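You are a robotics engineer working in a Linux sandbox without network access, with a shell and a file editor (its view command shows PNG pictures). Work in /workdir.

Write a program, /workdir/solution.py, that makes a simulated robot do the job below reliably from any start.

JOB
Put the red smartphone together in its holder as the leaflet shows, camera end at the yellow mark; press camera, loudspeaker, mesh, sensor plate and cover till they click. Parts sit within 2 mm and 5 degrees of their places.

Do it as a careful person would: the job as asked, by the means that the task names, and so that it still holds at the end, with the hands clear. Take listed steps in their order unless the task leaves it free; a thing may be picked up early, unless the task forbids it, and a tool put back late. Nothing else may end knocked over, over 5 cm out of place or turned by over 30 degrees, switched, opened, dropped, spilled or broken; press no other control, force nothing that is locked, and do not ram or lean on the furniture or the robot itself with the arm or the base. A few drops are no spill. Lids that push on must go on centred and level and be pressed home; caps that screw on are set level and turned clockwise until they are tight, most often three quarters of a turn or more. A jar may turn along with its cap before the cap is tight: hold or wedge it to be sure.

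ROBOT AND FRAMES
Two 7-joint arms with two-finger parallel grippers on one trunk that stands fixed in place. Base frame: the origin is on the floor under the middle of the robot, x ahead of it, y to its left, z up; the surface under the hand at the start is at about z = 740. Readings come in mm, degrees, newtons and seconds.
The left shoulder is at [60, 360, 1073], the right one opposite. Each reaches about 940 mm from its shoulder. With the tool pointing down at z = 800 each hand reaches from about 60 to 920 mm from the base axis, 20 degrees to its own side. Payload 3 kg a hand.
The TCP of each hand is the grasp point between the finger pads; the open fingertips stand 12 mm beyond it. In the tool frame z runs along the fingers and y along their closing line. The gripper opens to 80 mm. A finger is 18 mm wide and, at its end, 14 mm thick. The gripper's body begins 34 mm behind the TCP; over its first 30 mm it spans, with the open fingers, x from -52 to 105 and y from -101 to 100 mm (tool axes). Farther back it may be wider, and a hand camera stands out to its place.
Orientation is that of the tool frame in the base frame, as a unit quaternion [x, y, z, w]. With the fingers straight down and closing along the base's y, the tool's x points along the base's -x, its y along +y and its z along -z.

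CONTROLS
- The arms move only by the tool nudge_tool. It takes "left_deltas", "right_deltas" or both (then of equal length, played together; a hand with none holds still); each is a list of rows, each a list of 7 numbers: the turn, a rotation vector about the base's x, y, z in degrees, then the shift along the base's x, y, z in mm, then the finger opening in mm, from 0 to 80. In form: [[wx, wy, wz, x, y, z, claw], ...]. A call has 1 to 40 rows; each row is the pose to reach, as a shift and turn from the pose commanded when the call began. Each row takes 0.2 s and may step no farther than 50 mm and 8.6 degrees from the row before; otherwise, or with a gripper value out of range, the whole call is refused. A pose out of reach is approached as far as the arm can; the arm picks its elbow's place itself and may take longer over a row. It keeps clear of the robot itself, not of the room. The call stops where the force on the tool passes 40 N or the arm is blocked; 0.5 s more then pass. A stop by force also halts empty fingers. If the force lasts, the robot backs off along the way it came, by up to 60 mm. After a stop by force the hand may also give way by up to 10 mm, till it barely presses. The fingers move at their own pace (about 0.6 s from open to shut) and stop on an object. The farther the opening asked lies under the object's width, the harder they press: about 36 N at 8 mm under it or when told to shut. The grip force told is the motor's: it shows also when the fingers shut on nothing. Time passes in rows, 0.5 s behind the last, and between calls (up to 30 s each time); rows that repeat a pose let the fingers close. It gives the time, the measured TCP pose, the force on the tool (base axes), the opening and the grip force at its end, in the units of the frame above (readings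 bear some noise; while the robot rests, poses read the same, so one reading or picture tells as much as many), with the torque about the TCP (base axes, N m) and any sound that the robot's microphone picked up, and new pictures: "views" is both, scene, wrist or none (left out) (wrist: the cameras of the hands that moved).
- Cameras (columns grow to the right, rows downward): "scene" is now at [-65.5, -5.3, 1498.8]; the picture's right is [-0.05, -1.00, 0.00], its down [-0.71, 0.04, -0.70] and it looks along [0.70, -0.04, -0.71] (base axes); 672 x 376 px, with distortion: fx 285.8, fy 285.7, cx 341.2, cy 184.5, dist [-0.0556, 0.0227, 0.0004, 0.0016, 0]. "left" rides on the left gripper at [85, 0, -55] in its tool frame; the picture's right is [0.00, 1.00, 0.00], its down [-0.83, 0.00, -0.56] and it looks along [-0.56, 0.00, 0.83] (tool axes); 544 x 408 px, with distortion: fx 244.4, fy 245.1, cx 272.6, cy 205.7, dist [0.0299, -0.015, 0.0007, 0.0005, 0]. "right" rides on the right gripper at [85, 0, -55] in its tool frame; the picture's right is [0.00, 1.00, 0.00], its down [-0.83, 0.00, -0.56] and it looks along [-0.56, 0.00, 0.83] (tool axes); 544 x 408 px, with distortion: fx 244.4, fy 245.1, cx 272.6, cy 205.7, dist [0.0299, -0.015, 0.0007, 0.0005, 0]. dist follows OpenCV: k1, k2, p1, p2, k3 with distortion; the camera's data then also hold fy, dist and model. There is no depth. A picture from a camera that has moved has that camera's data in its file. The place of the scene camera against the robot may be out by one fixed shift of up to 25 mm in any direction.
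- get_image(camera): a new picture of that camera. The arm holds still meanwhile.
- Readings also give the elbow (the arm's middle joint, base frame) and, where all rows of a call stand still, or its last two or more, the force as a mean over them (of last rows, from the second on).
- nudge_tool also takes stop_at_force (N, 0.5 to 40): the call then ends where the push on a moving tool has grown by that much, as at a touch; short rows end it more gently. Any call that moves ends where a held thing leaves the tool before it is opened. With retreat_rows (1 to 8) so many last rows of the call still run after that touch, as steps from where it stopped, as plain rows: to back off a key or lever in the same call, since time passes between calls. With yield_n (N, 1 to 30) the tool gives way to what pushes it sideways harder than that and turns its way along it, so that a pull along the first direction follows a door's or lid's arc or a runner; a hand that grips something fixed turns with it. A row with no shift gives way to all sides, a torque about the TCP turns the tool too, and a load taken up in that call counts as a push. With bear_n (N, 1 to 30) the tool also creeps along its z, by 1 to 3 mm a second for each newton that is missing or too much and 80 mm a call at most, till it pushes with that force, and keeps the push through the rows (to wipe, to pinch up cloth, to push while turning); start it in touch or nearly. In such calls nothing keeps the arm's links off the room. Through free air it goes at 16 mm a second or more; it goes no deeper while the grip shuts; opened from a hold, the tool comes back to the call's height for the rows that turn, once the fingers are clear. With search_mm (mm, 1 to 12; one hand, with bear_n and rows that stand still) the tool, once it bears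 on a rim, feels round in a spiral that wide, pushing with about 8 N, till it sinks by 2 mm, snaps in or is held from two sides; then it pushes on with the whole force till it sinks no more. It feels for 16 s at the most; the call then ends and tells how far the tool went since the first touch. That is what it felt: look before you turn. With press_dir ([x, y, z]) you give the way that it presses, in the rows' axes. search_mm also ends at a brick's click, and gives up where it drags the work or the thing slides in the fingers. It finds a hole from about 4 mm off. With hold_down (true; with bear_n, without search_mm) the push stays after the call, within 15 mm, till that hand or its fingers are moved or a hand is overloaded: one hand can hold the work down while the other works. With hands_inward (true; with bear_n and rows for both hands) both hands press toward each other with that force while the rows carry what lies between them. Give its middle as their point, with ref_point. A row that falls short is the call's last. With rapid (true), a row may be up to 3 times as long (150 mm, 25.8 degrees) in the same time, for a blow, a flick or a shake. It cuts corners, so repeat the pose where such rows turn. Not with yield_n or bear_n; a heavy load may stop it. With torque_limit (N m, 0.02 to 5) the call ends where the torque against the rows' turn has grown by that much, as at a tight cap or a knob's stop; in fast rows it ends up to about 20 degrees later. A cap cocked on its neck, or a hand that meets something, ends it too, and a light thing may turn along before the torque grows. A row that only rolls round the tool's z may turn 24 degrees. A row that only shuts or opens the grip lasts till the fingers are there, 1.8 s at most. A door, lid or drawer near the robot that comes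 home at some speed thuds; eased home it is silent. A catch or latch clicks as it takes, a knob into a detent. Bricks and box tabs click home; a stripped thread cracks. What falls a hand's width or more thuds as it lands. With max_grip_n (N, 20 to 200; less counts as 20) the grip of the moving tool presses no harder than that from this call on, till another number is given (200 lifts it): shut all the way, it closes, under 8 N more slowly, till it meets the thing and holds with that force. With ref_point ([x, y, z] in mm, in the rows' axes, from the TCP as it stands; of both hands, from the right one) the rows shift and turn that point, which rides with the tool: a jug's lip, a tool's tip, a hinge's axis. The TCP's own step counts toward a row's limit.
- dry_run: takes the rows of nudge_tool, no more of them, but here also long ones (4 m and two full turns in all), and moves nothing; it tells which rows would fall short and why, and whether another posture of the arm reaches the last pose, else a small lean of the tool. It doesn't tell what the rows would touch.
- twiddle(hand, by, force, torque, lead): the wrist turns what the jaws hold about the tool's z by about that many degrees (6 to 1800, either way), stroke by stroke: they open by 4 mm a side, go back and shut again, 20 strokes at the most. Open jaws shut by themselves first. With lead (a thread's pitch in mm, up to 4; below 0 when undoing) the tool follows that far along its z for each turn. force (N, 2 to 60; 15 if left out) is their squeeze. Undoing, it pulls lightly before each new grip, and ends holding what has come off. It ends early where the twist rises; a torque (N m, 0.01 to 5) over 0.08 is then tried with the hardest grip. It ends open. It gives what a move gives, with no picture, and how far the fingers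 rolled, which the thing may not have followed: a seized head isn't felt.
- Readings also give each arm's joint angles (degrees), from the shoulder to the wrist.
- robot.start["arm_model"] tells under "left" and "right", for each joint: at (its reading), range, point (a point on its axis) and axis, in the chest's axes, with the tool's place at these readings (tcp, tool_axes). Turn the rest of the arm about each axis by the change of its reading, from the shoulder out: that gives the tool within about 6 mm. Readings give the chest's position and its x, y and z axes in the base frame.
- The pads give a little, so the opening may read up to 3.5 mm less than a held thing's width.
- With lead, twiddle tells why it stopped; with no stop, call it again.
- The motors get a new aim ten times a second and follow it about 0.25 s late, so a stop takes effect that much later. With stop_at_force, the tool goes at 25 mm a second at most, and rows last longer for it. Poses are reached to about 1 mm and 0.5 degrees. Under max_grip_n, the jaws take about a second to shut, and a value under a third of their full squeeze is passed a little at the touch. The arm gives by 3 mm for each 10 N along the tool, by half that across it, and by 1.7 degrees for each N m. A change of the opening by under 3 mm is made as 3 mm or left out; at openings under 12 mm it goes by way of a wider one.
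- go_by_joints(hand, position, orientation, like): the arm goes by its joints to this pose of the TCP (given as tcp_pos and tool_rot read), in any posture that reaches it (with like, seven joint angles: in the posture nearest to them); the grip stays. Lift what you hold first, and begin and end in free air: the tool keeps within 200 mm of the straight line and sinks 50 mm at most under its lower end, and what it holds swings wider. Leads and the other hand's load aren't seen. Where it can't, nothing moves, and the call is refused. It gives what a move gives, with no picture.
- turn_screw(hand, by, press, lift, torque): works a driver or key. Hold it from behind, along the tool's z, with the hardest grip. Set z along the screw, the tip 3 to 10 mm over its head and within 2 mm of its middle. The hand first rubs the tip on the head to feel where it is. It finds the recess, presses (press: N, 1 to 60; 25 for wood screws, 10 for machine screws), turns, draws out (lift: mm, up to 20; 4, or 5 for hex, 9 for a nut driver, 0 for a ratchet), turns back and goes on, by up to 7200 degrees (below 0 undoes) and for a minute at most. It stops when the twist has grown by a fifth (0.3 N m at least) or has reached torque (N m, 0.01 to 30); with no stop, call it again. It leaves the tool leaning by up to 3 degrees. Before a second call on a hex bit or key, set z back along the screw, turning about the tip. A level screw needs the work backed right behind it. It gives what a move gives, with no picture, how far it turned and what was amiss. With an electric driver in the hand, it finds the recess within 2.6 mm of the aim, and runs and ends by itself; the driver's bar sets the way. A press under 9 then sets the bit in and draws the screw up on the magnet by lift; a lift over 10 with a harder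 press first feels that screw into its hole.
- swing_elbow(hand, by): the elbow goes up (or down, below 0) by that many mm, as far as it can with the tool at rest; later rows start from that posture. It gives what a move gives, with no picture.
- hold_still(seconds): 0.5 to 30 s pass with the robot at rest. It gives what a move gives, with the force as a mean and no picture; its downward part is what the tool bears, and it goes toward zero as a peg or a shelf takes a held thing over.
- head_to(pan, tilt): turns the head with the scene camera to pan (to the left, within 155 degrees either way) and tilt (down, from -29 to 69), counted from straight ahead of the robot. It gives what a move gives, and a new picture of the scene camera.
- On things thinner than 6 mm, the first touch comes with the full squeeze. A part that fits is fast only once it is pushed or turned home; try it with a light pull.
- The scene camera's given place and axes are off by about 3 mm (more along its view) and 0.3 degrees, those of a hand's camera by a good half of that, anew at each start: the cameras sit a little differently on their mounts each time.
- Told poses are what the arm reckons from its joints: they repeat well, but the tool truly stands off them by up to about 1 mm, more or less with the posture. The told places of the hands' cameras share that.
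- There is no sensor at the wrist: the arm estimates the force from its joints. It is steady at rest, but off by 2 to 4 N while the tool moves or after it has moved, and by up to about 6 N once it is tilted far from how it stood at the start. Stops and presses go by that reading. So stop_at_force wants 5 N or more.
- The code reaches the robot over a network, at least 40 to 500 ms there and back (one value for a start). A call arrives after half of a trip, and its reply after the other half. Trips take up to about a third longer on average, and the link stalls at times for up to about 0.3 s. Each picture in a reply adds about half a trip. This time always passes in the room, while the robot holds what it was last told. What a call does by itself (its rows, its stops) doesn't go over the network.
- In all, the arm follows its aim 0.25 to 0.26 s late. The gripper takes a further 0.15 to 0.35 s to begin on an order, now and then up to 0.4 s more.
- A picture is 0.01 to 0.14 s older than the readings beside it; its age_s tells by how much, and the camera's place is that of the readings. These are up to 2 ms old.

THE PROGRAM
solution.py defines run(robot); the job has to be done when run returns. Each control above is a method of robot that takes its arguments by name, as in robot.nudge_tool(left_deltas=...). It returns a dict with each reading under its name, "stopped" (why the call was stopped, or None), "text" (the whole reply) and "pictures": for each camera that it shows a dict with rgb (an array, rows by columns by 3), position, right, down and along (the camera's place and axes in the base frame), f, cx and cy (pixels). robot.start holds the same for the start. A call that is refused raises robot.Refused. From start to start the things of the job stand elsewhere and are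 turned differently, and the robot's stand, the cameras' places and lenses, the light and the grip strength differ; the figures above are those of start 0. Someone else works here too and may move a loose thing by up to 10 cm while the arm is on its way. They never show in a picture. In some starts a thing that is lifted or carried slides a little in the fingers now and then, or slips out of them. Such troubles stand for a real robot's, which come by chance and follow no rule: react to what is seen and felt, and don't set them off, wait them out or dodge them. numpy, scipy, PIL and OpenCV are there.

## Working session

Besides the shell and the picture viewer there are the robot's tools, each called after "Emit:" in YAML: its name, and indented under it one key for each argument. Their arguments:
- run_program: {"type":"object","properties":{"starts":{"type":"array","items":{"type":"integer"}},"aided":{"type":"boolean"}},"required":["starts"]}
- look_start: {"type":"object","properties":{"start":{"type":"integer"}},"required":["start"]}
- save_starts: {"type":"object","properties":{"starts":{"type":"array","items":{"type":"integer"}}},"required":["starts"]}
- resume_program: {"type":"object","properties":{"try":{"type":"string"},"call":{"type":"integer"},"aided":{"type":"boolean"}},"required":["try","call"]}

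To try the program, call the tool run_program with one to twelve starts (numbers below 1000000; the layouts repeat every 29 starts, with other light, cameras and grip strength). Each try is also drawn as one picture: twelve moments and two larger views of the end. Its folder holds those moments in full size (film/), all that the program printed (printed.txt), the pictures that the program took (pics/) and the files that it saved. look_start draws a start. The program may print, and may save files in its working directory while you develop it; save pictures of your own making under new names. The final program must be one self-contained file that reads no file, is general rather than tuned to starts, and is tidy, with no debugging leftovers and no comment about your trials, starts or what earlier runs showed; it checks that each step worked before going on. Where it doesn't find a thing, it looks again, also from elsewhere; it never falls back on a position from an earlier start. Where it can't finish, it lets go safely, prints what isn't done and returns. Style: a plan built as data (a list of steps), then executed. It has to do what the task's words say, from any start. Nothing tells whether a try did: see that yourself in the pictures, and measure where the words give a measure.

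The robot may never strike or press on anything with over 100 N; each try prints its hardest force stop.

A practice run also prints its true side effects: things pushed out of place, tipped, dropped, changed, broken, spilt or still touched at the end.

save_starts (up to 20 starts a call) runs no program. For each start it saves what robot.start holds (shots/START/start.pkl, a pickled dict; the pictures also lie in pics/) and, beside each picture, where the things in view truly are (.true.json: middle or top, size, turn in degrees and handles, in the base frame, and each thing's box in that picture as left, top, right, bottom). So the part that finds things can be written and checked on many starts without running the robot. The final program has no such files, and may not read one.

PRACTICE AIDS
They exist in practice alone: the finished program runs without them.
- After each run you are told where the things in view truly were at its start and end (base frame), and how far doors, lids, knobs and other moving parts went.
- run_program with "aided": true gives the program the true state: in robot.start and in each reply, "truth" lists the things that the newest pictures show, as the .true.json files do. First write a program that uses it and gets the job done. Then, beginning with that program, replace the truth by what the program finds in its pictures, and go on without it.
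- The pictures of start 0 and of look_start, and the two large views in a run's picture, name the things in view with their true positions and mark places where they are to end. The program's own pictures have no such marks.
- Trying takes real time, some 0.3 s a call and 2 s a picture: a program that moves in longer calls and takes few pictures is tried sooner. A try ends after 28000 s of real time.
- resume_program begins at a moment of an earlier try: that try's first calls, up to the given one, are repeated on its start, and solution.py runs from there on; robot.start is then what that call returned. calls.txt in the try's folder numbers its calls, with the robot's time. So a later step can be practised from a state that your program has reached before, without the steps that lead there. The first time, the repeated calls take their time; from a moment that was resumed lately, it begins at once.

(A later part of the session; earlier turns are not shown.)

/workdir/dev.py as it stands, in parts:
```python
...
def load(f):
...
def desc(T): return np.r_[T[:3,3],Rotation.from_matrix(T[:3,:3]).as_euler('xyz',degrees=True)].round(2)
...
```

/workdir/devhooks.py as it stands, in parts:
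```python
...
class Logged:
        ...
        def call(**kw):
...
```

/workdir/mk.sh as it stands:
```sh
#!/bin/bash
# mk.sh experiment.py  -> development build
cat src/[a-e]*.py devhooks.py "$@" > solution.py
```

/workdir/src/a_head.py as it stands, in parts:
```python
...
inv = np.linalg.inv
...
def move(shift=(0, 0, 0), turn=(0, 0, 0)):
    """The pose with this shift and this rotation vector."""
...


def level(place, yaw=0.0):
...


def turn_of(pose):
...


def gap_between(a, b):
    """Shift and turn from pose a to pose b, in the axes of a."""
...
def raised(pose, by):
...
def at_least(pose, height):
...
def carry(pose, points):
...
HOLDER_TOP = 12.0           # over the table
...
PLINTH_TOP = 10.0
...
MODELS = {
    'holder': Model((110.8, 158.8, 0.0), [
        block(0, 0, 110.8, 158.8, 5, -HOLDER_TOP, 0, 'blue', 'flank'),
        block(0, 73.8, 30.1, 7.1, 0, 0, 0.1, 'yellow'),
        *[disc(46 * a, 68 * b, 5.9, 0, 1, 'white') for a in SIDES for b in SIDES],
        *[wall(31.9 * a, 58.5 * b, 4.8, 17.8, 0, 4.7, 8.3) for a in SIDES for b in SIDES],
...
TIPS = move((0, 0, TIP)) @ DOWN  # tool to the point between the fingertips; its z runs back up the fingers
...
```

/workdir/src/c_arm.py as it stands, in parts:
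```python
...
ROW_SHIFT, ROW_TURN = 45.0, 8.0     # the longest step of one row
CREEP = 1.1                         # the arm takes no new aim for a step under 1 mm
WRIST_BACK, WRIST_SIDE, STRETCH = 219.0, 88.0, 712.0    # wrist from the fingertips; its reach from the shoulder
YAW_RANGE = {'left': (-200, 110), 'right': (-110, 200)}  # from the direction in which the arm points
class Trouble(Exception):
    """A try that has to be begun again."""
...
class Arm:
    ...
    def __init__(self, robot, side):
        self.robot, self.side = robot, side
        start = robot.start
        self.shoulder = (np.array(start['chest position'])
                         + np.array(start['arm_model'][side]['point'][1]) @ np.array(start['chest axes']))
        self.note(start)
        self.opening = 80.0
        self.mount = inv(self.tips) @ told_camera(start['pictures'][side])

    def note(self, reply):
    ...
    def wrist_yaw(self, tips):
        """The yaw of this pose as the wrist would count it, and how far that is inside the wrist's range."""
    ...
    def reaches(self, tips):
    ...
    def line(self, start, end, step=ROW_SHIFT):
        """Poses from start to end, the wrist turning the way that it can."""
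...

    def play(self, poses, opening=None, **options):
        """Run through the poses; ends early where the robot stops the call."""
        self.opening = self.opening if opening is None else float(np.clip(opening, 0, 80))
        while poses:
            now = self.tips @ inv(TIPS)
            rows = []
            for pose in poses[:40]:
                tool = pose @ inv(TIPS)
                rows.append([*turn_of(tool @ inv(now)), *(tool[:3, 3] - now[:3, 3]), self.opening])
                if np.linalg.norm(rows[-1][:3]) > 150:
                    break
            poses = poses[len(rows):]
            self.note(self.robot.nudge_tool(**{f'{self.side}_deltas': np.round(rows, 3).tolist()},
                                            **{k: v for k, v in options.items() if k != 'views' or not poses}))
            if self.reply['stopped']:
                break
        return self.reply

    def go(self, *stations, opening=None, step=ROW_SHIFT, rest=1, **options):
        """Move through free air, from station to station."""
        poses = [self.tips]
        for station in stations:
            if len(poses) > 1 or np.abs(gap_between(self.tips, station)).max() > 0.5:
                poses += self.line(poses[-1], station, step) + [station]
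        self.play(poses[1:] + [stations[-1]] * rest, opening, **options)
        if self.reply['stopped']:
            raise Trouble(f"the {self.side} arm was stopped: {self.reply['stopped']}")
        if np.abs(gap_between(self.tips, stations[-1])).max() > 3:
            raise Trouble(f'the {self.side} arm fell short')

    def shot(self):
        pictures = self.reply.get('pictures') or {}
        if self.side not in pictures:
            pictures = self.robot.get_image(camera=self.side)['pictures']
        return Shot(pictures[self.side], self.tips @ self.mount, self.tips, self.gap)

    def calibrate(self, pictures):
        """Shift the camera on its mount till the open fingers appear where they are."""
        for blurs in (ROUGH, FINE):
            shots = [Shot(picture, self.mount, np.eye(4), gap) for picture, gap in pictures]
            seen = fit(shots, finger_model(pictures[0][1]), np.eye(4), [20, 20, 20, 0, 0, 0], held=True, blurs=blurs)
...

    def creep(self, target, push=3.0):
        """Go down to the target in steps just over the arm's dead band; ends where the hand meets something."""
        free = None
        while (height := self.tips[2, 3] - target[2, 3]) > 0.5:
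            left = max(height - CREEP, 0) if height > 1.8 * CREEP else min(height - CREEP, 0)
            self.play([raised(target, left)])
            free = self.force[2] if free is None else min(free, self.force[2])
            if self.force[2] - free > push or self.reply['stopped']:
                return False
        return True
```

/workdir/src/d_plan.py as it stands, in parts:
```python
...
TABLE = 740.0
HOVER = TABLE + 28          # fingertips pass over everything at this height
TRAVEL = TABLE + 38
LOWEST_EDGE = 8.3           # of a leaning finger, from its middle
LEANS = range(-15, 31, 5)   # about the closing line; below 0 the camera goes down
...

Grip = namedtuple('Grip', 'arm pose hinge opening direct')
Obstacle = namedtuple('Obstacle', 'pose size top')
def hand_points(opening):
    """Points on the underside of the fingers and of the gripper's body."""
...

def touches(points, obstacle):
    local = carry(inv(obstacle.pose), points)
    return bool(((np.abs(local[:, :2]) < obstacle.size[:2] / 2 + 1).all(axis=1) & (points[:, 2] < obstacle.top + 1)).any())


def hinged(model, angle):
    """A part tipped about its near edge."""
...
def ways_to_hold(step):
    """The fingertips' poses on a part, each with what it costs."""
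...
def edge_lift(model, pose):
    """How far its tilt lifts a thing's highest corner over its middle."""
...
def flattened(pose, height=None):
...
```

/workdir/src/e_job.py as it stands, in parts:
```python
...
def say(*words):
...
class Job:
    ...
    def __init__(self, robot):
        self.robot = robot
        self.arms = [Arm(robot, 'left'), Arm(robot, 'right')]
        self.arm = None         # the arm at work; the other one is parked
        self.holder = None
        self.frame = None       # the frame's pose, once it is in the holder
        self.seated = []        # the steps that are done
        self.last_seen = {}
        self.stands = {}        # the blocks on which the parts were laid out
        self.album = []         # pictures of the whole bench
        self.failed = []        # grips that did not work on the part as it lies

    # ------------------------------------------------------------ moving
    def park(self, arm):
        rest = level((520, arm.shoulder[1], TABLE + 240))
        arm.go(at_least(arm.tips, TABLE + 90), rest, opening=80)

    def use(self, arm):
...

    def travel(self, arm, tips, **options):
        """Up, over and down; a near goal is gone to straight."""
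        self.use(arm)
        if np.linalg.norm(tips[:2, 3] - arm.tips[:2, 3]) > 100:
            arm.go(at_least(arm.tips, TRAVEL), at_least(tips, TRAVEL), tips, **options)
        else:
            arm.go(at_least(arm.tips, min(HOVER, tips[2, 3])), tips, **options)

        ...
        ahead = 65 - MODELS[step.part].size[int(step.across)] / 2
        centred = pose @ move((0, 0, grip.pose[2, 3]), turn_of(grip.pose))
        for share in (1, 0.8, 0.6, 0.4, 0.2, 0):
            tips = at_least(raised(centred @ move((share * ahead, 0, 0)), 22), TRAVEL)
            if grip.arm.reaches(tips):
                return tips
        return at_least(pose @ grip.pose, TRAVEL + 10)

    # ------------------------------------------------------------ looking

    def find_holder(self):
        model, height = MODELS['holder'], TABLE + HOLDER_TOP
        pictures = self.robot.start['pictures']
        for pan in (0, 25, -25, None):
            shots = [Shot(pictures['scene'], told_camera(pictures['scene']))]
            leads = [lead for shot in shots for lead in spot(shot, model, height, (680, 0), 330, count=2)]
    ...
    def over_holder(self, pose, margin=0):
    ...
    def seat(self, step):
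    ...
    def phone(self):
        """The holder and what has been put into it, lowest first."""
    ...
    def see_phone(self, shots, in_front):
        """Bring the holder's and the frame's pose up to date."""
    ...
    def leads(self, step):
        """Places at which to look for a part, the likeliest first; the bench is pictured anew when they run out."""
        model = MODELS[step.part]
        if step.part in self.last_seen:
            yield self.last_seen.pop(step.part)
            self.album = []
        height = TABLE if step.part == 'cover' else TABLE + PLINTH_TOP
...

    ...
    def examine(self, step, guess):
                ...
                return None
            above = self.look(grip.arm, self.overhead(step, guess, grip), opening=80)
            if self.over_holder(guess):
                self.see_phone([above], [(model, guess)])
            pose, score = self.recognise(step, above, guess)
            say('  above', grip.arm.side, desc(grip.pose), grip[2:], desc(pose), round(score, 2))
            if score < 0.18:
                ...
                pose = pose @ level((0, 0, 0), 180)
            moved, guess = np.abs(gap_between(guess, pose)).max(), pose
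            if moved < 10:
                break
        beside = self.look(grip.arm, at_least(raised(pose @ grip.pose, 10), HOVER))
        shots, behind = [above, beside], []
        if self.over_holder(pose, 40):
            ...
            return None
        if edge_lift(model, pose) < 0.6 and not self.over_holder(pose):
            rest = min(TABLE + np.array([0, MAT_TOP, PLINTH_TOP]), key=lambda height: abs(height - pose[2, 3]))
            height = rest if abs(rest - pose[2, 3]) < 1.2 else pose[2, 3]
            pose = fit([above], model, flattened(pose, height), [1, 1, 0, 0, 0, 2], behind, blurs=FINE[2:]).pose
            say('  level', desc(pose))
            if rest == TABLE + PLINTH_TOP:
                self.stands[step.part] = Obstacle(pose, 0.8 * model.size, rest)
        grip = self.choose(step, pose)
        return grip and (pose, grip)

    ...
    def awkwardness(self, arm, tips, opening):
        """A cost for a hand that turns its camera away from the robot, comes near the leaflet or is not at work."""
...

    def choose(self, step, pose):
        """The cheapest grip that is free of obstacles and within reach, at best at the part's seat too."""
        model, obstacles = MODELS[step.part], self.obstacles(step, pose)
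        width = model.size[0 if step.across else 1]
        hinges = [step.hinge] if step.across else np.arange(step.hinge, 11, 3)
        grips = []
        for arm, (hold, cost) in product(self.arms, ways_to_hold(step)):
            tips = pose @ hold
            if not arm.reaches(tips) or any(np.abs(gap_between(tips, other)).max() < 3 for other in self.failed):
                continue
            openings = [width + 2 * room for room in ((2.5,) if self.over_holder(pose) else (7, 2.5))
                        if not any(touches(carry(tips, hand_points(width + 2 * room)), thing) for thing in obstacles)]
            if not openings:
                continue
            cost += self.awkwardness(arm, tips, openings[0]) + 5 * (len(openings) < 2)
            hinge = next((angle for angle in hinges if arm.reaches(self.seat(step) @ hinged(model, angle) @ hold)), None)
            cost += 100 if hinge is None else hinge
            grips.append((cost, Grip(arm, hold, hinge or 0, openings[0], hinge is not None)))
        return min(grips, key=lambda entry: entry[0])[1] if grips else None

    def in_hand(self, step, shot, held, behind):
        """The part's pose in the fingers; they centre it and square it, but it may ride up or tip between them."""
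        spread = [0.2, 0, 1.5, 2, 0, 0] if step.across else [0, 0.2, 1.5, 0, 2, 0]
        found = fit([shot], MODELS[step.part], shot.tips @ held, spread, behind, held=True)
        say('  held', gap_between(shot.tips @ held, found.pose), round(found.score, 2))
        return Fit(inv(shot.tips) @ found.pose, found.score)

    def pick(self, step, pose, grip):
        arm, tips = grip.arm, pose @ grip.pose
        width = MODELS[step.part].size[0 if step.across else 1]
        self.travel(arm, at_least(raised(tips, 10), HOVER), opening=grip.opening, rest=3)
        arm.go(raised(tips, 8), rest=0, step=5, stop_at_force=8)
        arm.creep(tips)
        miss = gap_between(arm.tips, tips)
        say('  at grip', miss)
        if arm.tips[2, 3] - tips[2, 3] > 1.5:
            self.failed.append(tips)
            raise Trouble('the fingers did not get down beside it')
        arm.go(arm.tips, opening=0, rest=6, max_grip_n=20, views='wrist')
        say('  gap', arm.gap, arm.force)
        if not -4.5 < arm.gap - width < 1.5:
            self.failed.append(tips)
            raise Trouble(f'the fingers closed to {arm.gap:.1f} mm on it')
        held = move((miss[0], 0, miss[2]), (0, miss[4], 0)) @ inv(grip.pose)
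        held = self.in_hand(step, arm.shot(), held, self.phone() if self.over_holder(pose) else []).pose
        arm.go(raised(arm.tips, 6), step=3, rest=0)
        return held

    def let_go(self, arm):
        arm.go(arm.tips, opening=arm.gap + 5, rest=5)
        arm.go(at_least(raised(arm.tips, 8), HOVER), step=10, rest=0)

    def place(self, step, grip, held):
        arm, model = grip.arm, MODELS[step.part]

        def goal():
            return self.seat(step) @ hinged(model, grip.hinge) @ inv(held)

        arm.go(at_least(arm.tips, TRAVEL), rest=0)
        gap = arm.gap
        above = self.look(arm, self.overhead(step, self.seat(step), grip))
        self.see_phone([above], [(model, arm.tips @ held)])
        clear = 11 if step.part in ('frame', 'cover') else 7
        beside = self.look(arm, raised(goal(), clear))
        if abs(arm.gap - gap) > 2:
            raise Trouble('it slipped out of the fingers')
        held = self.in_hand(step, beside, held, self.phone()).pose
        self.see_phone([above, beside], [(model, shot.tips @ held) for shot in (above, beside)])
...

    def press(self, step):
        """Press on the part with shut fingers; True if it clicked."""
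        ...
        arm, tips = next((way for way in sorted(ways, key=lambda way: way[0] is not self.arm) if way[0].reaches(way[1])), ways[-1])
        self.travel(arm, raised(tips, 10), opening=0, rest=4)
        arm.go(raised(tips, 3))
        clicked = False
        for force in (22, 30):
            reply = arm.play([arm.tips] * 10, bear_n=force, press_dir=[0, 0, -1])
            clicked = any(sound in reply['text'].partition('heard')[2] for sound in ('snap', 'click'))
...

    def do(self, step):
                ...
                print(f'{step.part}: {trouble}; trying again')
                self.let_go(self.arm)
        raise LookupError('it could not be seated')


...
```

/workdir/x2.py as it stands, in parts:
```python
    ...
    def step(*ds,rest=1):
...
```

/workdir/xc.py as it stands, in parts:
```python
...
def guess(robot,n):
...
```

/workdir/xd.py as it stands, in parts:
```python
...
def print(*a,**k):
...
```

```bash
cd /workdir && python3 - <<'E'
s=open('src/c_arm.py').read()
s=s.replace("CREEP = 1.1                         # the arm takes no new aim for a step under 1 mm\n","")
s=s.replace("""        self.opening = 80.0
""","""        self.aim, self.opening = self.tips, 80.0     # as last commanded
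""")
old=s[s.index("    def play(self"):s.index("    def shot(self)")]
new='''    def play(self, poses, opening=None, **options):
        """Run through the poses; ends early where the robot stops the call."""
        self.opening = self.opening if opening is None else float(np.clip(opening, 0, 80))
        while poses:
            now, rows = self.aim @ inv(TIPS), []
            for self.aim in poses[:40]:
                tool = self.aim @ inv(TIPS)
                rows.append([*turn_of(tool @ inv(now)), *(tool[:3, 3] - now[:3, 3]), self.opening])
                if np.linalg.norm(rows[-1][:3]) > 150:
                    break
            poses = poses[len(rows):]
            self.note(self.robot.nudge_tool(**{f'{self.side}_deltas': np.round(rows, 3).tolist()},
                                            **{k: v for k, v in options.items() if k != 'views' or not poses}))
            # The robot does not tell its commanded pose; the arm scatters round it by half a millimetre.
            miss = gap_between(self.aim, self.tips)
            lost = self.reply['stopped'] or np.abs(miss[:3]).max() > 2 or np.abs(miss[3:]).max() > 0.8
            self.aim = self.tips if lost else self.aim @ move(0.25 * miss[:3])
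            if self.reply['stopped']:
                break
        return self.reply

    def go(self, *stations, opening=None, step=ROW_SHIFT, rest=0, **options):
        """Move through free air, from station to station."""
        poses = [self.aim]
        for station in stations:
            if np.abs(gap_between(poses[-1], station)).max() > 0.8:
                poses += self.line(poses[-1], station, step) + [station]
        for _ in range(3):
            self.play(poses[1:-1] + [stations[-1]] * (1 + rest), opening, **options)
            if self.reply['stopped']:
                raise Trouble(f"the {self.side} arm was stopped ({self.reply['stopped']})")
            if np.abs(gap_between(self.tips, stations[-1])).max() < 2:
                return
            poses = [self.aim] + self.line(self.aim, stations[-1], step) + [stations[-1]]
        raise Trouble(f'the {self.side} arm fell short')

    def grip(self, opening, **options):
        self.play([self.aim] * 5, opening, **options)

    def settle(self, target, tolerance):
        """Come down onto the target till the arm happens to stop close to it; False if the hand is held up."""
        poses = self.line(self.aim, target, 3.0)
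        for slack in np.linspace(1, 2, 10):
            self.play(poses + [target], stop_at_force=12)
            miss = gap_between(target, self.tips)[:3]
            if self.reply['stopped'] or miss[2] > 1.1:
                return False
            if (np.abs(miss) < slack * np.array(tolerance)).all():
                break
            poses = [raised(target, 2.5), target]
        return True

'''
s=s.replace(old,new)
s=s[:s.index("\n    def creep")]
open('src/c_arm.py','w').write(s)

s=open('src/d_plan.py').read()
s=s.replace("""HOVER = TABLE + 28          # fingertips pass over everything at this height
TRAVEL = TABLE + 38
""","""HOVER = TABLE + 28          # the hand passes over everything at this height
TRAVEL = TABLE + 36
""")
s=s.replace("Grip = namedtuple('Grip', 'arm pose hinge opening direct')","""# hold: the fingertips on the part.  tips: their pose as it is picked up.  hinge: None if the seat is out of reach.
Grip = namedtuple('Grip', 'arm hold tips opening hinge')""")
s=s.replace('''def touches(points''','''def clear_of(tips, opening, height):
    """The pose, raised if need be till all of the hand is above the height."""
    return raised(tips, max(0, height - carry(tips, hand_points(opening))[:, 2].min()))


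def touches(points''')
open('src/d_plan.py','w').write(s)

s=open('src/e_job.py').read()
old=s[s.index("    def travel(self"):s.index("    # ------------------------------------------------------------ looking")]
new='''    def travel(self, arm, tips, opening=None, **options):
        """Up, over and down."""
        self.use(arm)
        far = np.linalg.norm(tips[:2, 3] - arm.tips[:2, 3]) > 80 or np.abs(gap_between(arm.tips, tips)[3:]).max() > 30
        span, height = max(arm.gap, opening or 0), TRAVEL if far else HOVER
        arm.go(clear_of(arm.aim, span, height), clear_of(tips, span, height), tips, opening=opening, **options)

    def look(self, arm, tips, **options):
        self.travel(arm, tips, views='wrist', **options)
        return arm.shot()

    def overhead(self, arm, tips, model, pose, opening):
        """The hand, turned as at tips, with its camera over a thing; it leans toward the shoulder where it must."""
        turn = move(turn=turn_of(tips))
        ahead = 65 - np.abs(pose[:3, :3].T @ tips[:3, 0]) @ model.size / 2
        home = np.cross([0, 0, 1], arm.shoulder - pose[:3, 3])
        for lean in range(0, 36, 3):
            view = move(pose[:3, 3], lean * home / np.linalg.norm(home)) @ turn @ move((ahead, 0, 24))
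            view = clear_of(view, opening, HOVER + 4)
            if arm.reaches(view):
                return view
        return clear_of(raised(tips, 40), opening, HOVER)

'''
s=s.replace(old,new)
s=s.replace("""            above = self.look(grip.arm, self.overhead(step, guess, grip), opening=80)
""","""            above = self.look(grip.arm, self.overhead(grip.arm, grip.tips, model, guess, wide), opening=wide)
""")
s=s.replace("""        model = MODELS[step.part]
        for _ in range(3):
            if model.symmetric and""","""        model = MODELS[step.part]
        wide = min(80, model.size[0 if step.across else 1] + 30)
        for _ in range(3):
            if model.symmetric and""")
s=s.replace("desc(grip.pose), grip[2:]","desc(grip.hold), grip.opening, grip.hinge")
s=s.replace("""        beside = self.look(grip.arm, at_least(raised(pose @ grip.pose, 10), HOVER))
""","""        beside = self.look(grip.arm, clear_of(move(pose[:3, 3] - seen_from) @ grip.tips, wide, HOVER - 2))
""")
s=s.replace("""            moved, guess = np.abs(gap_between(guess, pose)).max(), pose
""","""            moved, seen_from, guess = np.abs(gap_between(guess, pose)).max(), guess[:3, 3], pose
""")
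old=s[s.index("        if edge_lift(model, pose) < 0.6 and not"):s.index("        grip = self.choose(step, pose)\n        return grip and")]
new='''        if edge_lift(model, pose) < 0.6 and not self.over_holder(pose):
            pose = flattened(pose)
            if abs(pose[2, 3] - TABLE - PLINTH_TOP) < 2:
                self.stands[step.part] = Obstacle(pose, 0.8 * model.size, pose[2, 3])
'''
s=s.replace(old,new)
old=s[s.index("    def choose(self"):s.index("    def in_hand(self")]
new='''    def choose(self, step, pose):
        """The cheapest grip that is free of obstacles and within reach, at best at the part's seat too."""
        model, obstacles = MODELS[step.part], self.obstacles(step, pose)
        width, in_phone = model.size[0 if step.across else 1], self.over_holder(pose)

        def least_hinge(arm, place, hold, start):
            angles = [0] if step.across else range(start, 11, 2)
            return next((angle for angle in angles if arm.reaches(place @ hinged(model, angle) @ hold)), None)

        grips = []
        for arm, (hold, cost) in product(self.arms, ways_to_hold(step)):
            if (tipped := least_hinge(arm, pose, hold, step.hinge * in_phone)) is None:
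                continue
            tips = pose @ hinged(model, tipped) @ hold
            openings = [width + 2 * room for room in ((2.5,) if in_phone else (7, 2.5))
                        if not any(touches(carry(tips, hand_points(width + 2 * room)), thing) for thing in obstacles)]
            if not openings or any(np.abs(gap_between(tips, other)).max() < 3 for other in self.failed):
                continue
            hinge = least_hinge(arm, self.seat(step), hold, step.hinge)
            cost += self.awkwardness(arm, tips, openings[0]) + 5 * (len(openings) < 2)
            cost += (0.5 if in_phone else 2) * tipped + (100 if hinge is None else 0.7 * hinge)
            grips.append((cost, Grip(arm, hold, tips, openings[0], hinge)))
        return min(grips, key=lambda entry: entry[0])[1] if grips else None

'''
s=s.replace(old,new)
old=s[s.index("    def pick(self"):s.index("    def press(self")]
new='''    def pick(self, step, pose, grip):
        """Take the part up; gives its pose in the fingers."""
        arm, tips = grip.arm, grip.tips
        self.travel(arm, clear_of(tips, grip.opening, HOVER - 2), opening=grip.opening, rest=2)
        down = arm.settle(tips, (0.7, 0.7, 0.3))
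        miss = gap_between(arm.tips, tips)
        say('  at grip', down, miss)
        self.failed.append(tips)
        if miss[2] < -1.6:
            raise Trouble('the fingers did not get down beside it')
        arm.grip(0, max_grip_n=20, views='wrist')
        say('  gap', arm.gap, arm.force)
        if not -4.5 < arm.gap - MODELS[step.part].size[0 if step.across else 1] < 1.5:
            raise Trouble(f'the fingers closed to {arm.gap:.1f} mm on it')
        self.failed = []
        held = move((miss[0], 0, miss[2]), (0, miss[4], 0)) @ inv(grip.hold)
        held = self.in_hand(step, arm.shot(), held, self.phone() if self.over_holder(pose) else []).pose
        arm.go(raised(arm.aim, 6), step=3)
        return held

    def let_go(self, arm):
        arm.grip(arm.gap + 5)
        arm.go(clear_of(raised(arm.aim, 6), arm.gap, HOVER - 2), step=10)

    def set_down(self, arm):
        """Lower whatever the fingers hold till it is borne, and let go."""
        if arm.opening == 0 and arm.gap > 2:
            arm.play(arm.line(arm.aim, raised(arm.aim, TABLE - arm.aim[2, 3]), 2.5), stop_at_force=6)
        self.let_go(arm)

    def place(self, step, grip, held):
        arm, model = grip.arm, MODELS[step.part]

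        def goal():
            return self.seat(step) @ hinged(model, grip.hinge) @ inv(held)

        gap = arm.gap
        above = self.look(arm, self.overhead(arm, goal(), model, self.seat(step), gap))
        self.see_phone([above], [(model, arm.tips @ held)])
        beside = self.look(arm, raised(goal(), 11 if step.part in ('frame', 'cover') else 7))
        if abs(arm.gap - gap) > 2:
            raise Trouble('it slipped out of the fingers')
        held = self.in_hand(step, beside, held, self.phone()).pose
        self.see_phone([above, beside], [(model, shot.tips @ held) for shot in (above, beside)])
        arm.settle(raised(goal(), 3.5), (0.3, 0.3, 0.6))
        down = arm.settle(raised(goal(), 0.5), (0.3, 0.3, 0.6))
        say('  placed', down, gap_between(self.seat(step) @ hinged(model, grip.hinge), arm.tips @ held), arm.force)
        self.last_seen[step.part] = self.seat(step)
        self.let_go(arm)

    def bring_nearer(self, step, grip, held):
        """Lay a part down in front of the holder, to take it again with another grip."""
        arm, model = grip.arm, MODELS[step.part]
        back = MODELS['holder'].size[1] / 2 + 25 + model.size[0] / 2
        spots = [self.holder @ level((0, -back, -HOLDER_TOP), yaw) for yaw in (90, -90)]
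        goal = max((pose @ inv(held) for pose in spots), key=lambda tips: arm.wrist_yaw(tips)[1] * arm.reaches(tips))
        self.travel(arm, raised(goal, 8))
        arm.settle(raised(goal, 0.5), (2, 2, 1))
        self.last_seen[step.part] = flattened(arm.tips @ held)
        self.let_go(arm)

'''
s=s.replace(old,new)
s=s.replace("reply = arm.play([arm.tips] * 10, bear_n","reply = arm.play([arm.aim] * 10, bear_n")
s=s.replace("opening=0, rest=4)\n        arm.go(raised(tips, 3))","opening=0, rest=3)\n        arm.go(raised(tips, 3))")
s=s.replace("""                self.failed = []
                (self.place if grip.direct else self.bring_nearer)""","""                (self.bring_nearer if grip.hinge is None else self.place)""")
s=s.replace("""                self.let_go(self.arm)
""","""                self.set_down(self.arm)
""")
s=s.replace("arm.go(at_least(arm.tips, TABLE + 90), rest, opening=80)","arm.go(at_least(arm.aim, TABLE + 90), rest)")
open('src/e_job.py','w').write(s)
E
./mk.sh xd.py && python3 -c "import solution"
```

```text
(no output)
```

Emit:
run_program:
  starts: [0]
  aided: true

```text
start 0: the program ran to its end; ended at 588 s after 244 calls; force stops 0; side effects: none; picture: runs/014_start0/film.png
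truly, at the start (base frame, mm): compact phone frame middle [814.0, 185.0, 752.0], turned -95.0 degrees; earpiece middle [643.0, -254.0, 752.0], turned -87.0 degrees; vibration motor middle [593.0, -254.0, 752.0], turned -93.0 degrees; charging port board middle [695.0, -254.0, 752.0], turned -93.0 degrees; small main board middle [801.0, -255.0, 752.0], turned -88.0 degrees; compact battery middle [785.0, -173.0, 753.0], turned -92.0 degrees; twin camera middle [711.0, -172.0, 753.0], turned -94.0 degrees; loudspeaker middle [655.0, -172.0, 752.0], turned -87.0 degrees; slotted speaker mesh middle [599.0, -172.0, 751.0], turned -90.0 degrees; fingerprint sensor plate middle [747.0, -255.0, 750.0], turned -92.0 degrees; compact back cover middle [630.0, 78.0, 745.0], turned 35.0 degrees; new small screen middle [640.0, -370.0, 752.0], turned -90.0 degrees; parts mat middle [728.0, -370.0, 745.0], turned -90.0 degrees; parts mat middle [695.0, -214.0, 745.0], turned -90.0 degrees; keypad middle [712.0, -505.0, 762.0], turned -90.0 degrees; front cover middle [738.0, -505.0, 760.0], turned -90.0 degrees
truly, at the end (base frame, mm): compact phone frame middle [748.0, -30.0, 754.0], turned -90.0 degrees; compact battery middle [739.0, -30.0, 758.0], turned -90.0 degrees; compact back cover middle [748.0, -30.0, 759.0], turned -90.0 degrees; new small screen middle [640.0, -370.0, 752.0], turned -90.0 degrees; parts mat middle [728.0, -370.0, 745.0], turned -90.0 degrees; keypad middle [712.0, -505.0, 762.0], turned -90.0 degrees; parts mat middle [695.0, -214.0, 745.0], turned -90.0 degrees; front cover middle [738.0, -505.0, 760.0], turned -90.0 degrees; cracked small screen middle [764.0, -505.0, 760.0], turned -90.0 degrees; red scrap tray middle [738.0, -635.0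, 751.0], turned -90.0 degrees; parts mat middle [809.0, 141.0, 745.0], turned -97.0 degrees
calls 244 real 391
```

```bash
cd /workdir && grep -v "\[s[01]" runs/014_start0/trace.txt | grep -v "  spot\|lead \|both" | cut -c1-170
```

```text
#3 holder 0.5925358533859253 [(array([745.34, -28.45, 752.  ,   0.  ,   0.  , -89.81]), np.float64(0.25)), (array([746.05, -28.37, 752.  ,   0.  ,   0.  ,  90.23]), np.fl
#6 calibrated 0.5477023539986445 [-85.32   0.18  70.45 145.76  -0.1   90.06]
#9 calibrated 0.6550399161683416 [-86.18  -2.31  69.87 145.7   -0.1   90.11]
#9 ===== frame real 14
#19   above left [ 0.   0.   0.4  0.   0.  90. ] 72.0 0 [814.36 184.87 750.     0.     0.   -94.45] 0.77
#20   SITS? [-213.17   69.36   -1.4     0.      0.     -4.64] lift 0.0
#23   at grip True [-0.33  0.23 -0.3  -0.    0.   -0.09]
#24   gap 57.2 [-0.2  0.   0.4]
#24   held [ 0.05  0.    0.58 -0.36 -0.    0.  ] 0.64
#27   held [-0.01 -0.    0.02  0.01 -0.   -0.  ] 0.79
#32   placed True [-0.34 -0.37  0.66 -0.12 -0.11 -0.02] [ 2.6 -1.  -0.4]
#35   above left [ 0.   0.   0.4  0.   0.  90. ] 63.0 0 [747.38 -29.56 752.33   0.     0.   -89.87] 0.84
#36   SITS? [-0.38 -0.47  0.26 -0.09  0.01  0.04] lift 0.1
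!! frame: in its place
#36 ===== camera real 44
#38   above right [  6.7   0.    2.    0.    0.  180. ] 26.8 8 [ 710.86 -172.17  750.      0.      0.    -94.14] 0.81
#39   SITS? [156.4  -88.97  -4.79   0.     0.    -4.2 ] lift 0.0
#41   at grip True [ 0.12  0.15  0.17  0.16  0.01 -0.25]
#42   gap 12.0 [ 0.5 -0.1  0.4]
#42   held [-0.02  0.15  1.37 -0.    1.57 -0.  ] 0.67
#44   frame [747.07 -29.95 752.35   0.     0.   -89.81] 0.75 [-0.3  -0.33  0.66  0.02]
#45   held [-0.    0.    0.02  0.   -0.12  0.  ] 0.81
#45   frame [747.07 -29.97 752.42   0.     0.   -89.8 ] 0.75 [-0.39 -0.17  0.35  0.02]
#53   placed True [ 0.06  0.53  1.37  0.02  0.05 -0.02] [3.6 1.8 3.7]
#57   frame [747.23 -29.39 752.42   0.     0.   -89.69] 0.71 [-0.4  -0.07  0.76  0.04]
#57   above right [  6.7   0.    2.    0.    0.  180. ] 17.8 6 [799.71 -14.95 755.42   0.     0.   -88.94] 0.87
#58   frame [747.19 -29.43 752.4    0.     0.   -89.68] 0.71 [-0.24 -0.07  0.7   0.16]
#58   SITS? [-0.15  0.14  0.82  0.31  0.1   0.85] lift 0.05
#61   pressed 22 True [ 1.08  0.55 -0.92  0.22 -0.52  0.23] [-9.4 -4.4 23.1]
!! camera: in its place
#64 ===== earpiece real 95
#65   above right [  0.    0.    2.2   0.    0.  180. ] 26.8 6 [ 642.3  -253.87  750.      0.      0.     92.71] 0.76
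#66   SITS? [ 217.15 -158.5    -5.15    0.      0.      2.5 ] lift 0.0
#68   at grip True [ 0.21 -0.11  0.15 -0.24  0.09  0.07]
#69   gap 12.0 [-0.7  0.3 -0.5]
#69   held [-0.01  0.06  0.75  0.   -1.38  0.  ] 0.54
#71   frame [747.12 -30.32 752.74   0.     0.   -89.96] 0.82 [ 0.05 -0.34  0.74 -0.15]
#72   held [-0.    0.02 -0.04 -0.    1.8  -0.  ] 0.67
#72   frame [747.13 -30.35 752.84   0.     0.   -90.01] 0.81 [ 0.02 -0.23  0.65 -0.16]
#78   placed True [-0.08 -0.05  0.14 -0.16  0.33  0.01] [ 1.5  2.  -1.6]
#81   frame [746.68 -29.82 752.88   0.     0.   -90.07] 0.79 [-0.04 -0.37  0.9  -0.2 ]
#81   above right [  0.    0.    2.2   0.    0.  180. ] 17.8 6 [799.21 -36.8  755.84   0.     0.   -89.87] 0.87
#82   frame [746.66 -29.73 752.39   0.     0.   -90.04] 0.75 [-0.06 -0.45  0.64 -0.14]
#82   SITS? [-0.34  0.62 -0.74  1.29  1.78 -0.26] lift 0.32
!! earpiece: in its place
#82 ===== motor real 122
#83   above right [  1.8   0.    2.8   0.    0.  180. ] 26.8 7 [ 592.   -253.59  750.      0.      0.     86.85] 0.76
#84   SITS? [ 203.42 -206.74   -5.2     0.      0.     -3.52] lift 0.0
#87   at grip True [-0.22  0.   -0.11 -0.26  0.4  -0.32]
#88   gap 12.0 [ 0.5  1.1 -1.1]
#88   held [ 0.    0.1   0.51  0.    0.12 -0.  ] 0.4
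#90   frame [747.01 -30.1  753.08   0.     0.   -90.06] 0.83 [-0.08 -0.25  0.65 -0.26]
#91   held [ 0.   -0.02 -0.01  0.    1.23  0.  ] 0.49
#91   frame [746.95 -29.91 752.48   0.     0.   -90.06] 0.77 [-0.29 -0.4   0.42 -0.26]
#95   placed True [-0.3   0.26  0.58 -0.27  0.07  0.11] [-0.5  1.4 -0.4]
#98   frame [746.78 -30.12 752.61   0.     0.   -90.01] 0.84 [-0.24 -0.16  0.45 -0.17]
#98   above right [  1.8   0.    2.8   0.    0.  180. ] 17.8 7 [798.56 -50.39 755.48   0.     0.   -88.65] 0.77
#99   frame [746.83 -30.18 752.79   0.     0.   -90.03] 0.82 [-0.32 -0.1   0.68 -0.31]
#99   SITS? [-0.35 -0.57 -0.24 -0.57  0.69  1.33] lift 0.13
!! motor: in its place
#99 ===== loudspeaker real 151
#100   above right [ -6.7   0.    1.8   0.    0.  180. ] 32.2 0 [ 654.58 -172.    750.      0.      0.    -87.34] 0.71
#101   SITS? [128.27 -42.49  -5.66   1.87  -1.51   2.6 ] lift 0.62
#103   at grip True [-0.03 -0.    0.04 -0.41  0.38  0.06]
#104   gap 17.2 [-0.2  0.4 -0.9]
#104   held [ 0.01  0.04  0.28 -0.    3.56  0.  ] 0.7
#106   frame [746.79 -29.65 752.05   0.     0.   -89.89] 0.78 [-0.4  -0.17  0.3  -0.17]
#107   held [-0.   -0.1   0.07  0.   -2.7  -0.  ] 0.43
#107   frame [746.65 -29.66 752.14   0.     0.   -89.88] 0.77 [-0.37 -0.2   0.44 -0.14]
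#112   placed True [-0.06 -0.23  1.12 -0.41  0.23 -0.04] [-0.7  1.7  1.7]
#115   frame [746.67 -29.69 752.56   0.     0.   -89.78] 0.84 [ 0.05 -0.28  0.4  -0.01]
#115   above right [ -6.7   0.    1.8   0.    0.  180. ] 23.2 0 [696.84 -42.78 755.14   0.     0.   -89.18] 0.56
#116   frame [746.7  -29.62 752.26   0.     0.   -89.79] 0.76 [ 0.01 -0.21  0.49  0.04]
#116   SITS? [-0.4  -0.23  0.72  1.07  0.17  0.44] lift 0.2
#119   pressed 22 True [ 1.42  0.36 -0.61  0.34 -0.34  0.02] [-7.4 -4.1 20.9]
!! loudspeaker: in its place
#121 ===== mesh real 198
#122   above right [ -3.    0.    1.2   0.    0.  180. ] 19.8 0 [ 598.59 -171.72  750.      0.      0.     89.96] 0.88
#123   SITS? [127.98 -94.95  -9.03   0.     0.    -0.3 ] lift 0.0
#125   at grip True [0.04 0.22 0.14 0.16 0.16 0.23]
#126   gap 4.8 [ 0.8  0.1 -0.8]
#126   held [-0.05  0.09 -0.19 -0.   -2.95  0.  ] 0.19
#128   frame [746.98 -29.48 752.46   0.     0.   -89.86] 0.82 [-0.1  -0.19  0.36 -0.02]
#129   held [-0.02  0.11 -0.15 -0.   -0.13  0.  ] 0.18
#129   frame [747.15 -29.31 751.82   0.     0.   -89.87] 0.7 [-0.37 -0.02  0.19  0.08]
#137   placed True [ 0.18  0.01  1.14  0.24  0.08 -0.3 ] [-1.1  1.3  3.2]
#140   frame [747.26 -29.36 752.28   0.     0.   -89.83] 0.84 [-0.22  0.06  0.31 -0.  ]
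#140   above right [ -3.    0.    1.2   0.    0.  180. ] 10.8 0 [693.69 -42.46 758.82   0.     0.   -90.6 ] 0.88
#141   frame [747.21 -29.33 752.15   0.     0.   -89.85] 0.76 [-0.19  0.18  0.48  0.04]
#141   SITS? [-0.11 -0.04  1.23 -2.27 -1.04  0.32] lift 0.3
#144   pressed 22 True [ 0.62  0.12 -0.55 -0.23 -0.11 -0.04] [-10.9  -6.8  21.9]
!! mesh: in its place
#146 ===== port board real 233
#147   above right [  6.    0.    1.8   0.    0.  180. ] 32.2 0 [ 694.22 -253.89  750.      0.      0.    -92.94] 0.75
#148   SITS? [237.95  -3.98  -4.72   0.     0.    -3.26] lift 0.0
#151   at grip True [-0.31 -0.1   0.33  0.16  0.   -0.02]
#152   gap 16.8 [ 0.6 -0.1 -1.4]
#152   held [-0.   -0.04  0.15  0.    0.25  0.  ] 0.62
#154   frame [747.12 -29.59 752.01   0.     0.   -90.15] 0.76 [-0.19  0.16  0.32 -0.21]
#155   held [-0.   -0.03  0.05  0.    0.29  0.  ] 0.69
#155   frame [747.11 -29.59 751.99   0.     0.   -90.19] 0.76 [-0.22  0.16  0.37 -0.18]
#161   placed True [ 0.23 -0.09  1.27  0.   -0.12 -0.21] [-0.9 -0.7 -0.2]
#164   frame [747.02 -29.   752.14   0.     0.   -89.73] 0.77 [-0.55 -0.17  0.22  0.15]
#164   above right [  6.    0.    1.8   0.    0.  180. ] 23.2 0 [697.48 -16.07 754.99   0.     0.   -89.55] 0.73
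#165   frame [747.04 -29.02 751.97   0.     0.   -89.77] 0.74 [-0.51 -0.09  0.33  0.2 ]
#165   SITS? [ 0.33  0.04  0.44 -0.31  1.1   0.26] lift 0.28
!! port board: in its place
#165 ===== main board real 274
#166   above right [ 0.   0.   1.6  0.   0.  90. ] 62.0 0 [ 800.13 -254.95  750.      0.      0.    -88.11] 0.57
#167   SITS? [226.04  20.08  -4.94   0.     0.     2.03] lift 0.0
#169   at grip True [-0.2   0.17 -0.07 -0.01 -0.34 -0.03]
#170   gap 46.8 [ 0.  -0.1 -0.7]
#170   held [ 0.05 -0.    0.61 -0.28  0.   -0.  ] 0.42
#172   frame [746.79 -29.68 751.91   0.     0.   -89.86] 0.79 [-0.32 -0.11  0.09  0.05]
#173   held [ 0.08  0.    0.09 -0.76  0.    0.  ] 0.61
#173   frame [746.81 -29.68 752.04   0.     0.   -89.91] 0.63 [-0.41 -0.03  0.01 -0.08]
#177   placed True [-0.31  0.01  0.99 -0.23 -0.34 -0.1 ] [0.  0.8 0. ]
#180   frame [746.85 -30.44 752.15   0.     0.   -89.94] 0.76 [ 0.05  0.1   0.1  -0.06]
#180   above right [ 0.   0.   1.6  0.   0.  90. ] 53.0 0 [779.32 -30.15 755.04   0.     0.   -90.01] 0.64
#181   frame [747.02 -30.28 752.05   0.     0.   -90.33] 0.65 [ 0.02  0.16 -0.09 -0.36]
#181   SITS? [-0.38 -0.06  0.48 -0.53  0.17  0.4 ] lift 0.17
!! main board: in its place
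#181 ===== sensor plate real 300
#182   above right [ 0.   0.  -0.8  0.   0.  90. ] 65.4 0 [ 746.15 -254.62  750.      0.      0.    -92.4 ] 0.86
#183   SITS? [224.22 -31.39  -9.49   0.     0.    -1.9 ] lift 0.0
#185   at grip True [0.24 0.28 0.06 0.34 0.01 0.07]
#186   gap 50.8 [-1.2  0.7 -1.6]
#186   held [ 0.05 -0.    0.61  0.92  0.   -0.  ] 0.74
#188   frame [746.71 -30.21 752.35   0.     0.   -90.06] 0.76 [ 0.02  0.15  0.04 -0.15]
#189   held [-0.01  0.   -0.04 -0.47  0.    0.  ] 0.75
#189   frame [747.06 -30.09 752.12   0.     0.   -90.26] 0.52 [ 0.01  0.32 -0.11 -0.3 ]
#193   placed True [-0.12  0.2   1.11 -0.01 -0.35 -0.08] [ 1.2 -0.6  0.4]
#196   frame [746.99 -30.02 752.23   0.     0.   -90.  ] 0.76 [ 0.02  0.09  0.06 -0.1 ]
#196   above right [ 0.   0.  -0.8  0.   0.  90. ] 56.4 0 [779.62 -30.11 758.72   0.     0.   -90.41] 0.85
#197   frame [746.97 -30.02 752.2    0.     0.   -90.09] 0.66 [ 0.01  0.    0.01 -0.23]
#197   SITS? [ 0.26 -0.13  1.07  0.25  0.31 -0.26] lift 0.18
#200   pressed 22 True [ 2.2   1.29 -0.25  0.11 -0.34 -0.14] [-3.8 -1.  20.6]
!! sensor plate: in its place
#203 ===== battery real 330
#204   above right [ 0.   0.   2.5  0.   0.  90. ] 65.4 0 [ 784.65 -172.84  750.      0.      0.    -92.19] 0.61
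#205   SITS? [142.71  47.7   -5.5    0.     0.    -2.02] lift 0.0
#207   at grip True [-0.14 -0.32 -0.2  -0.11 -0.    0.41]
#208   gap 50.4 [-0.2 -0.8 -1.5]
#208   held [ 0.23 -0.    0.09  0.93 -0.    0.  ] 0.45
#210   frame [747.01 -30.12 752.09   0.     0.   -89.99] 0.57 [ 0.17 -0.38 -0.19 -0.19]
#211   held [-0.01  0.   -0.11 -0.06  0.   -0.  ] 0.42
#211   frame [747.01 -30.05 752.02   0.     0.   -89.96] 0.49 [ 0.13 -0.41 -0.03 -0.13]
#215   placed True [-0.07  0.15  0.47  0.07  0.11 -0.27] [ 0.1  0.6 -1. ]
#218   frame [747.07 -30.29 751.82   0.     0.   -89.94] 0.37 [ 0.08 -0.28 -0.51 -0.13]
#218   above right [ 0.   0.   2.5  0.   0.  90. ] 56.4 0 [737.78 -30.35 755.02   0.     0.   -89.97] 0.34
#219   frame [747.03 -30.28 752.08   0.     0.   -89.96] 0.35 [ 0.11 -0.39 -0.02 -0.08]
#219   SITS? [ 0.02  0.4  -0.01  0.29  0.32  0.04] lift 0.28
!! battery: in its place
#219 ===== cover real 354
#220   above right [ 0.   0.   4.2  0.   0.  90. ] 72.0 0 [629.84  78.26 740.     0.     0.    35.21] 0.22
#221   SITS? [-108.76 -117.19  -14.22    0.06    0.7   125.21] lift 0.68
#223   at grip True [-0.11  0.67 -0.04 -0.05 -0.02  0.27]
#224   gap 57.2 [-0.1 -0.1 -1.5]
#224   held [ 0.19  0.    0.05 -0.1  -0.    0.  ] 0.14
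#226   frame [746.29 -30.3  752.23   0.     0.   -89.93] 0.4 [ 0.14 -0.41  0.55 -0.08]
#227   held [-0.04  0.   -0.03 -0.24 -0.    0.  ] 0.64
#227   frame [746.68 -30.13 752.29   0.     0.   -90.2 ] 0.34 [ 0.19 -0.04  0.3  -0.33]
#232   placed True [ 0.12  0.24  0.7   0.13  0.   -0.14] [ 0.6  0.  -0.7]
#235   frame [747.02 -30.13 752.33   0.     0.   -90.17] -0.0 [ 0.19 -0.04  0.3  -0.34]
#235   above right [ 0.   0.   4.2  0.   0.  90. ] 63.0 0 [747.65 -30.07 753.89   0.     0.   -89.99] 0.56
#236   frame [746.72 -30.55 752.75   0.     0.   -90.52] 0.19 [ 0.56 -0.45  0.75 -0.67]
#236   SITS? [-0.4   0.07  0.26 -0.15  0.23  0.51] lift 0.27
#239   pressed 22 False [ 0.52  0.98 -0.05  0.12 -0.23  0.06] [-8.5 -2.8 21.5]
#240   pressed 30 True [ 0.42  1.08 -0.95  0.12 -0.23  0.06] [-12.5  -5.3  29.3]
!! cover: in its place
!! calls 244 real 391
```

View /workdir/runs/014_start0/film.png

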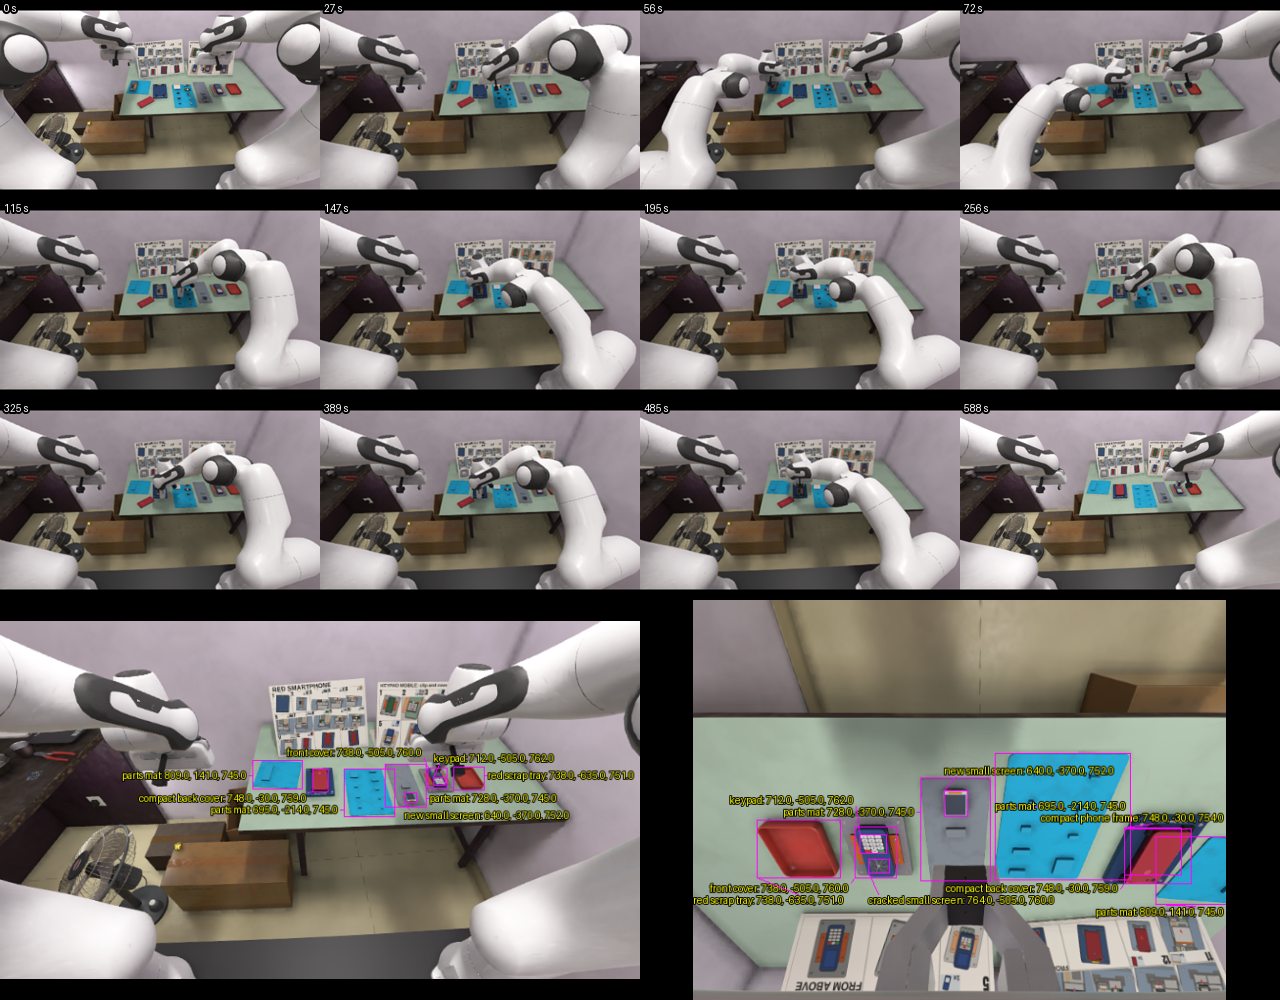

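```bash
cd /workdir && ls runs/002_start1 runs/004_start0 runs/004_start0/pics | head -60; ls old; ls pics | head
```

```text
runs/002_start1:
pics

runs/004_start0:
bat.pkl
board.pkl
calls.txt
cam.pkl
cover0.pkl
ear.pkl
film
film.png
frame0.pkl
frame1.pkl
frame2.pkl
holder0.pkl
holder1.pkl
holder2.pkl
leaf0.pkl
leaf1.pkl
leaf2.pkl
leaf3.pkl
leaf4.pkl
leaf5.pkl
leaf6.pkl
mat0.pkl
mesh.pkl
motor.pkl
pics
plate.pkl
port.pkl
printed.txt
solution.py
spk.pkl

runs/004_start0/pics:
000_left.json
000_left.png
000_right.json
000_right.png
000_scene.json
000_scene.png
003_left.json
003_left.png
006_left.json
006_left.png
008_left.json
008_left.png
010_left.json
010_left.png
012_left.json
012_left.png
015_left.json
015_left.png
017_left.json
017_left.png
021_left.json
021_left.png
023_left.json
023_left.png
b1.py
b2.py
ba0.py
cl.npy
cr.npy
f.log
f1.py
f2.py
f3.py
f4.py
f5.py
f6.py
f7.py
f8.py
gcov.py
gfit.py
gframe.pkl
gframe.py
ghold.py
gparts.py
grid.py
h.log
hold_all.py
o1.py
src1
t1.py
```

```bash
cd /workdir && python3 - <<'E'
import pickle,cv2,numpy as np
V=[]
for k in range(7):
    d=pickle.load(open(f'runs/004_start0/leaf{k}.pkl','rb'))
    while isinstance(d,(list,tuple)): d=d[0]
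    if 'pictures' in d: d=list(d['pictures'].values())[0]
    if 'rgb' not in d: print(d.keys());d=[v for v in d.values() if isinstance(v,dict) and 'rgb' in v][0]
    V.append(d['rgb'][::-1,::-1])
V+= [V[0]*0]*2
cv2.imwrite('m.png',np.vstack([np.hstack(V[i:i+3]) for i in (0,3,6)])[...,::-1])
E
```

```text
(no output)
```

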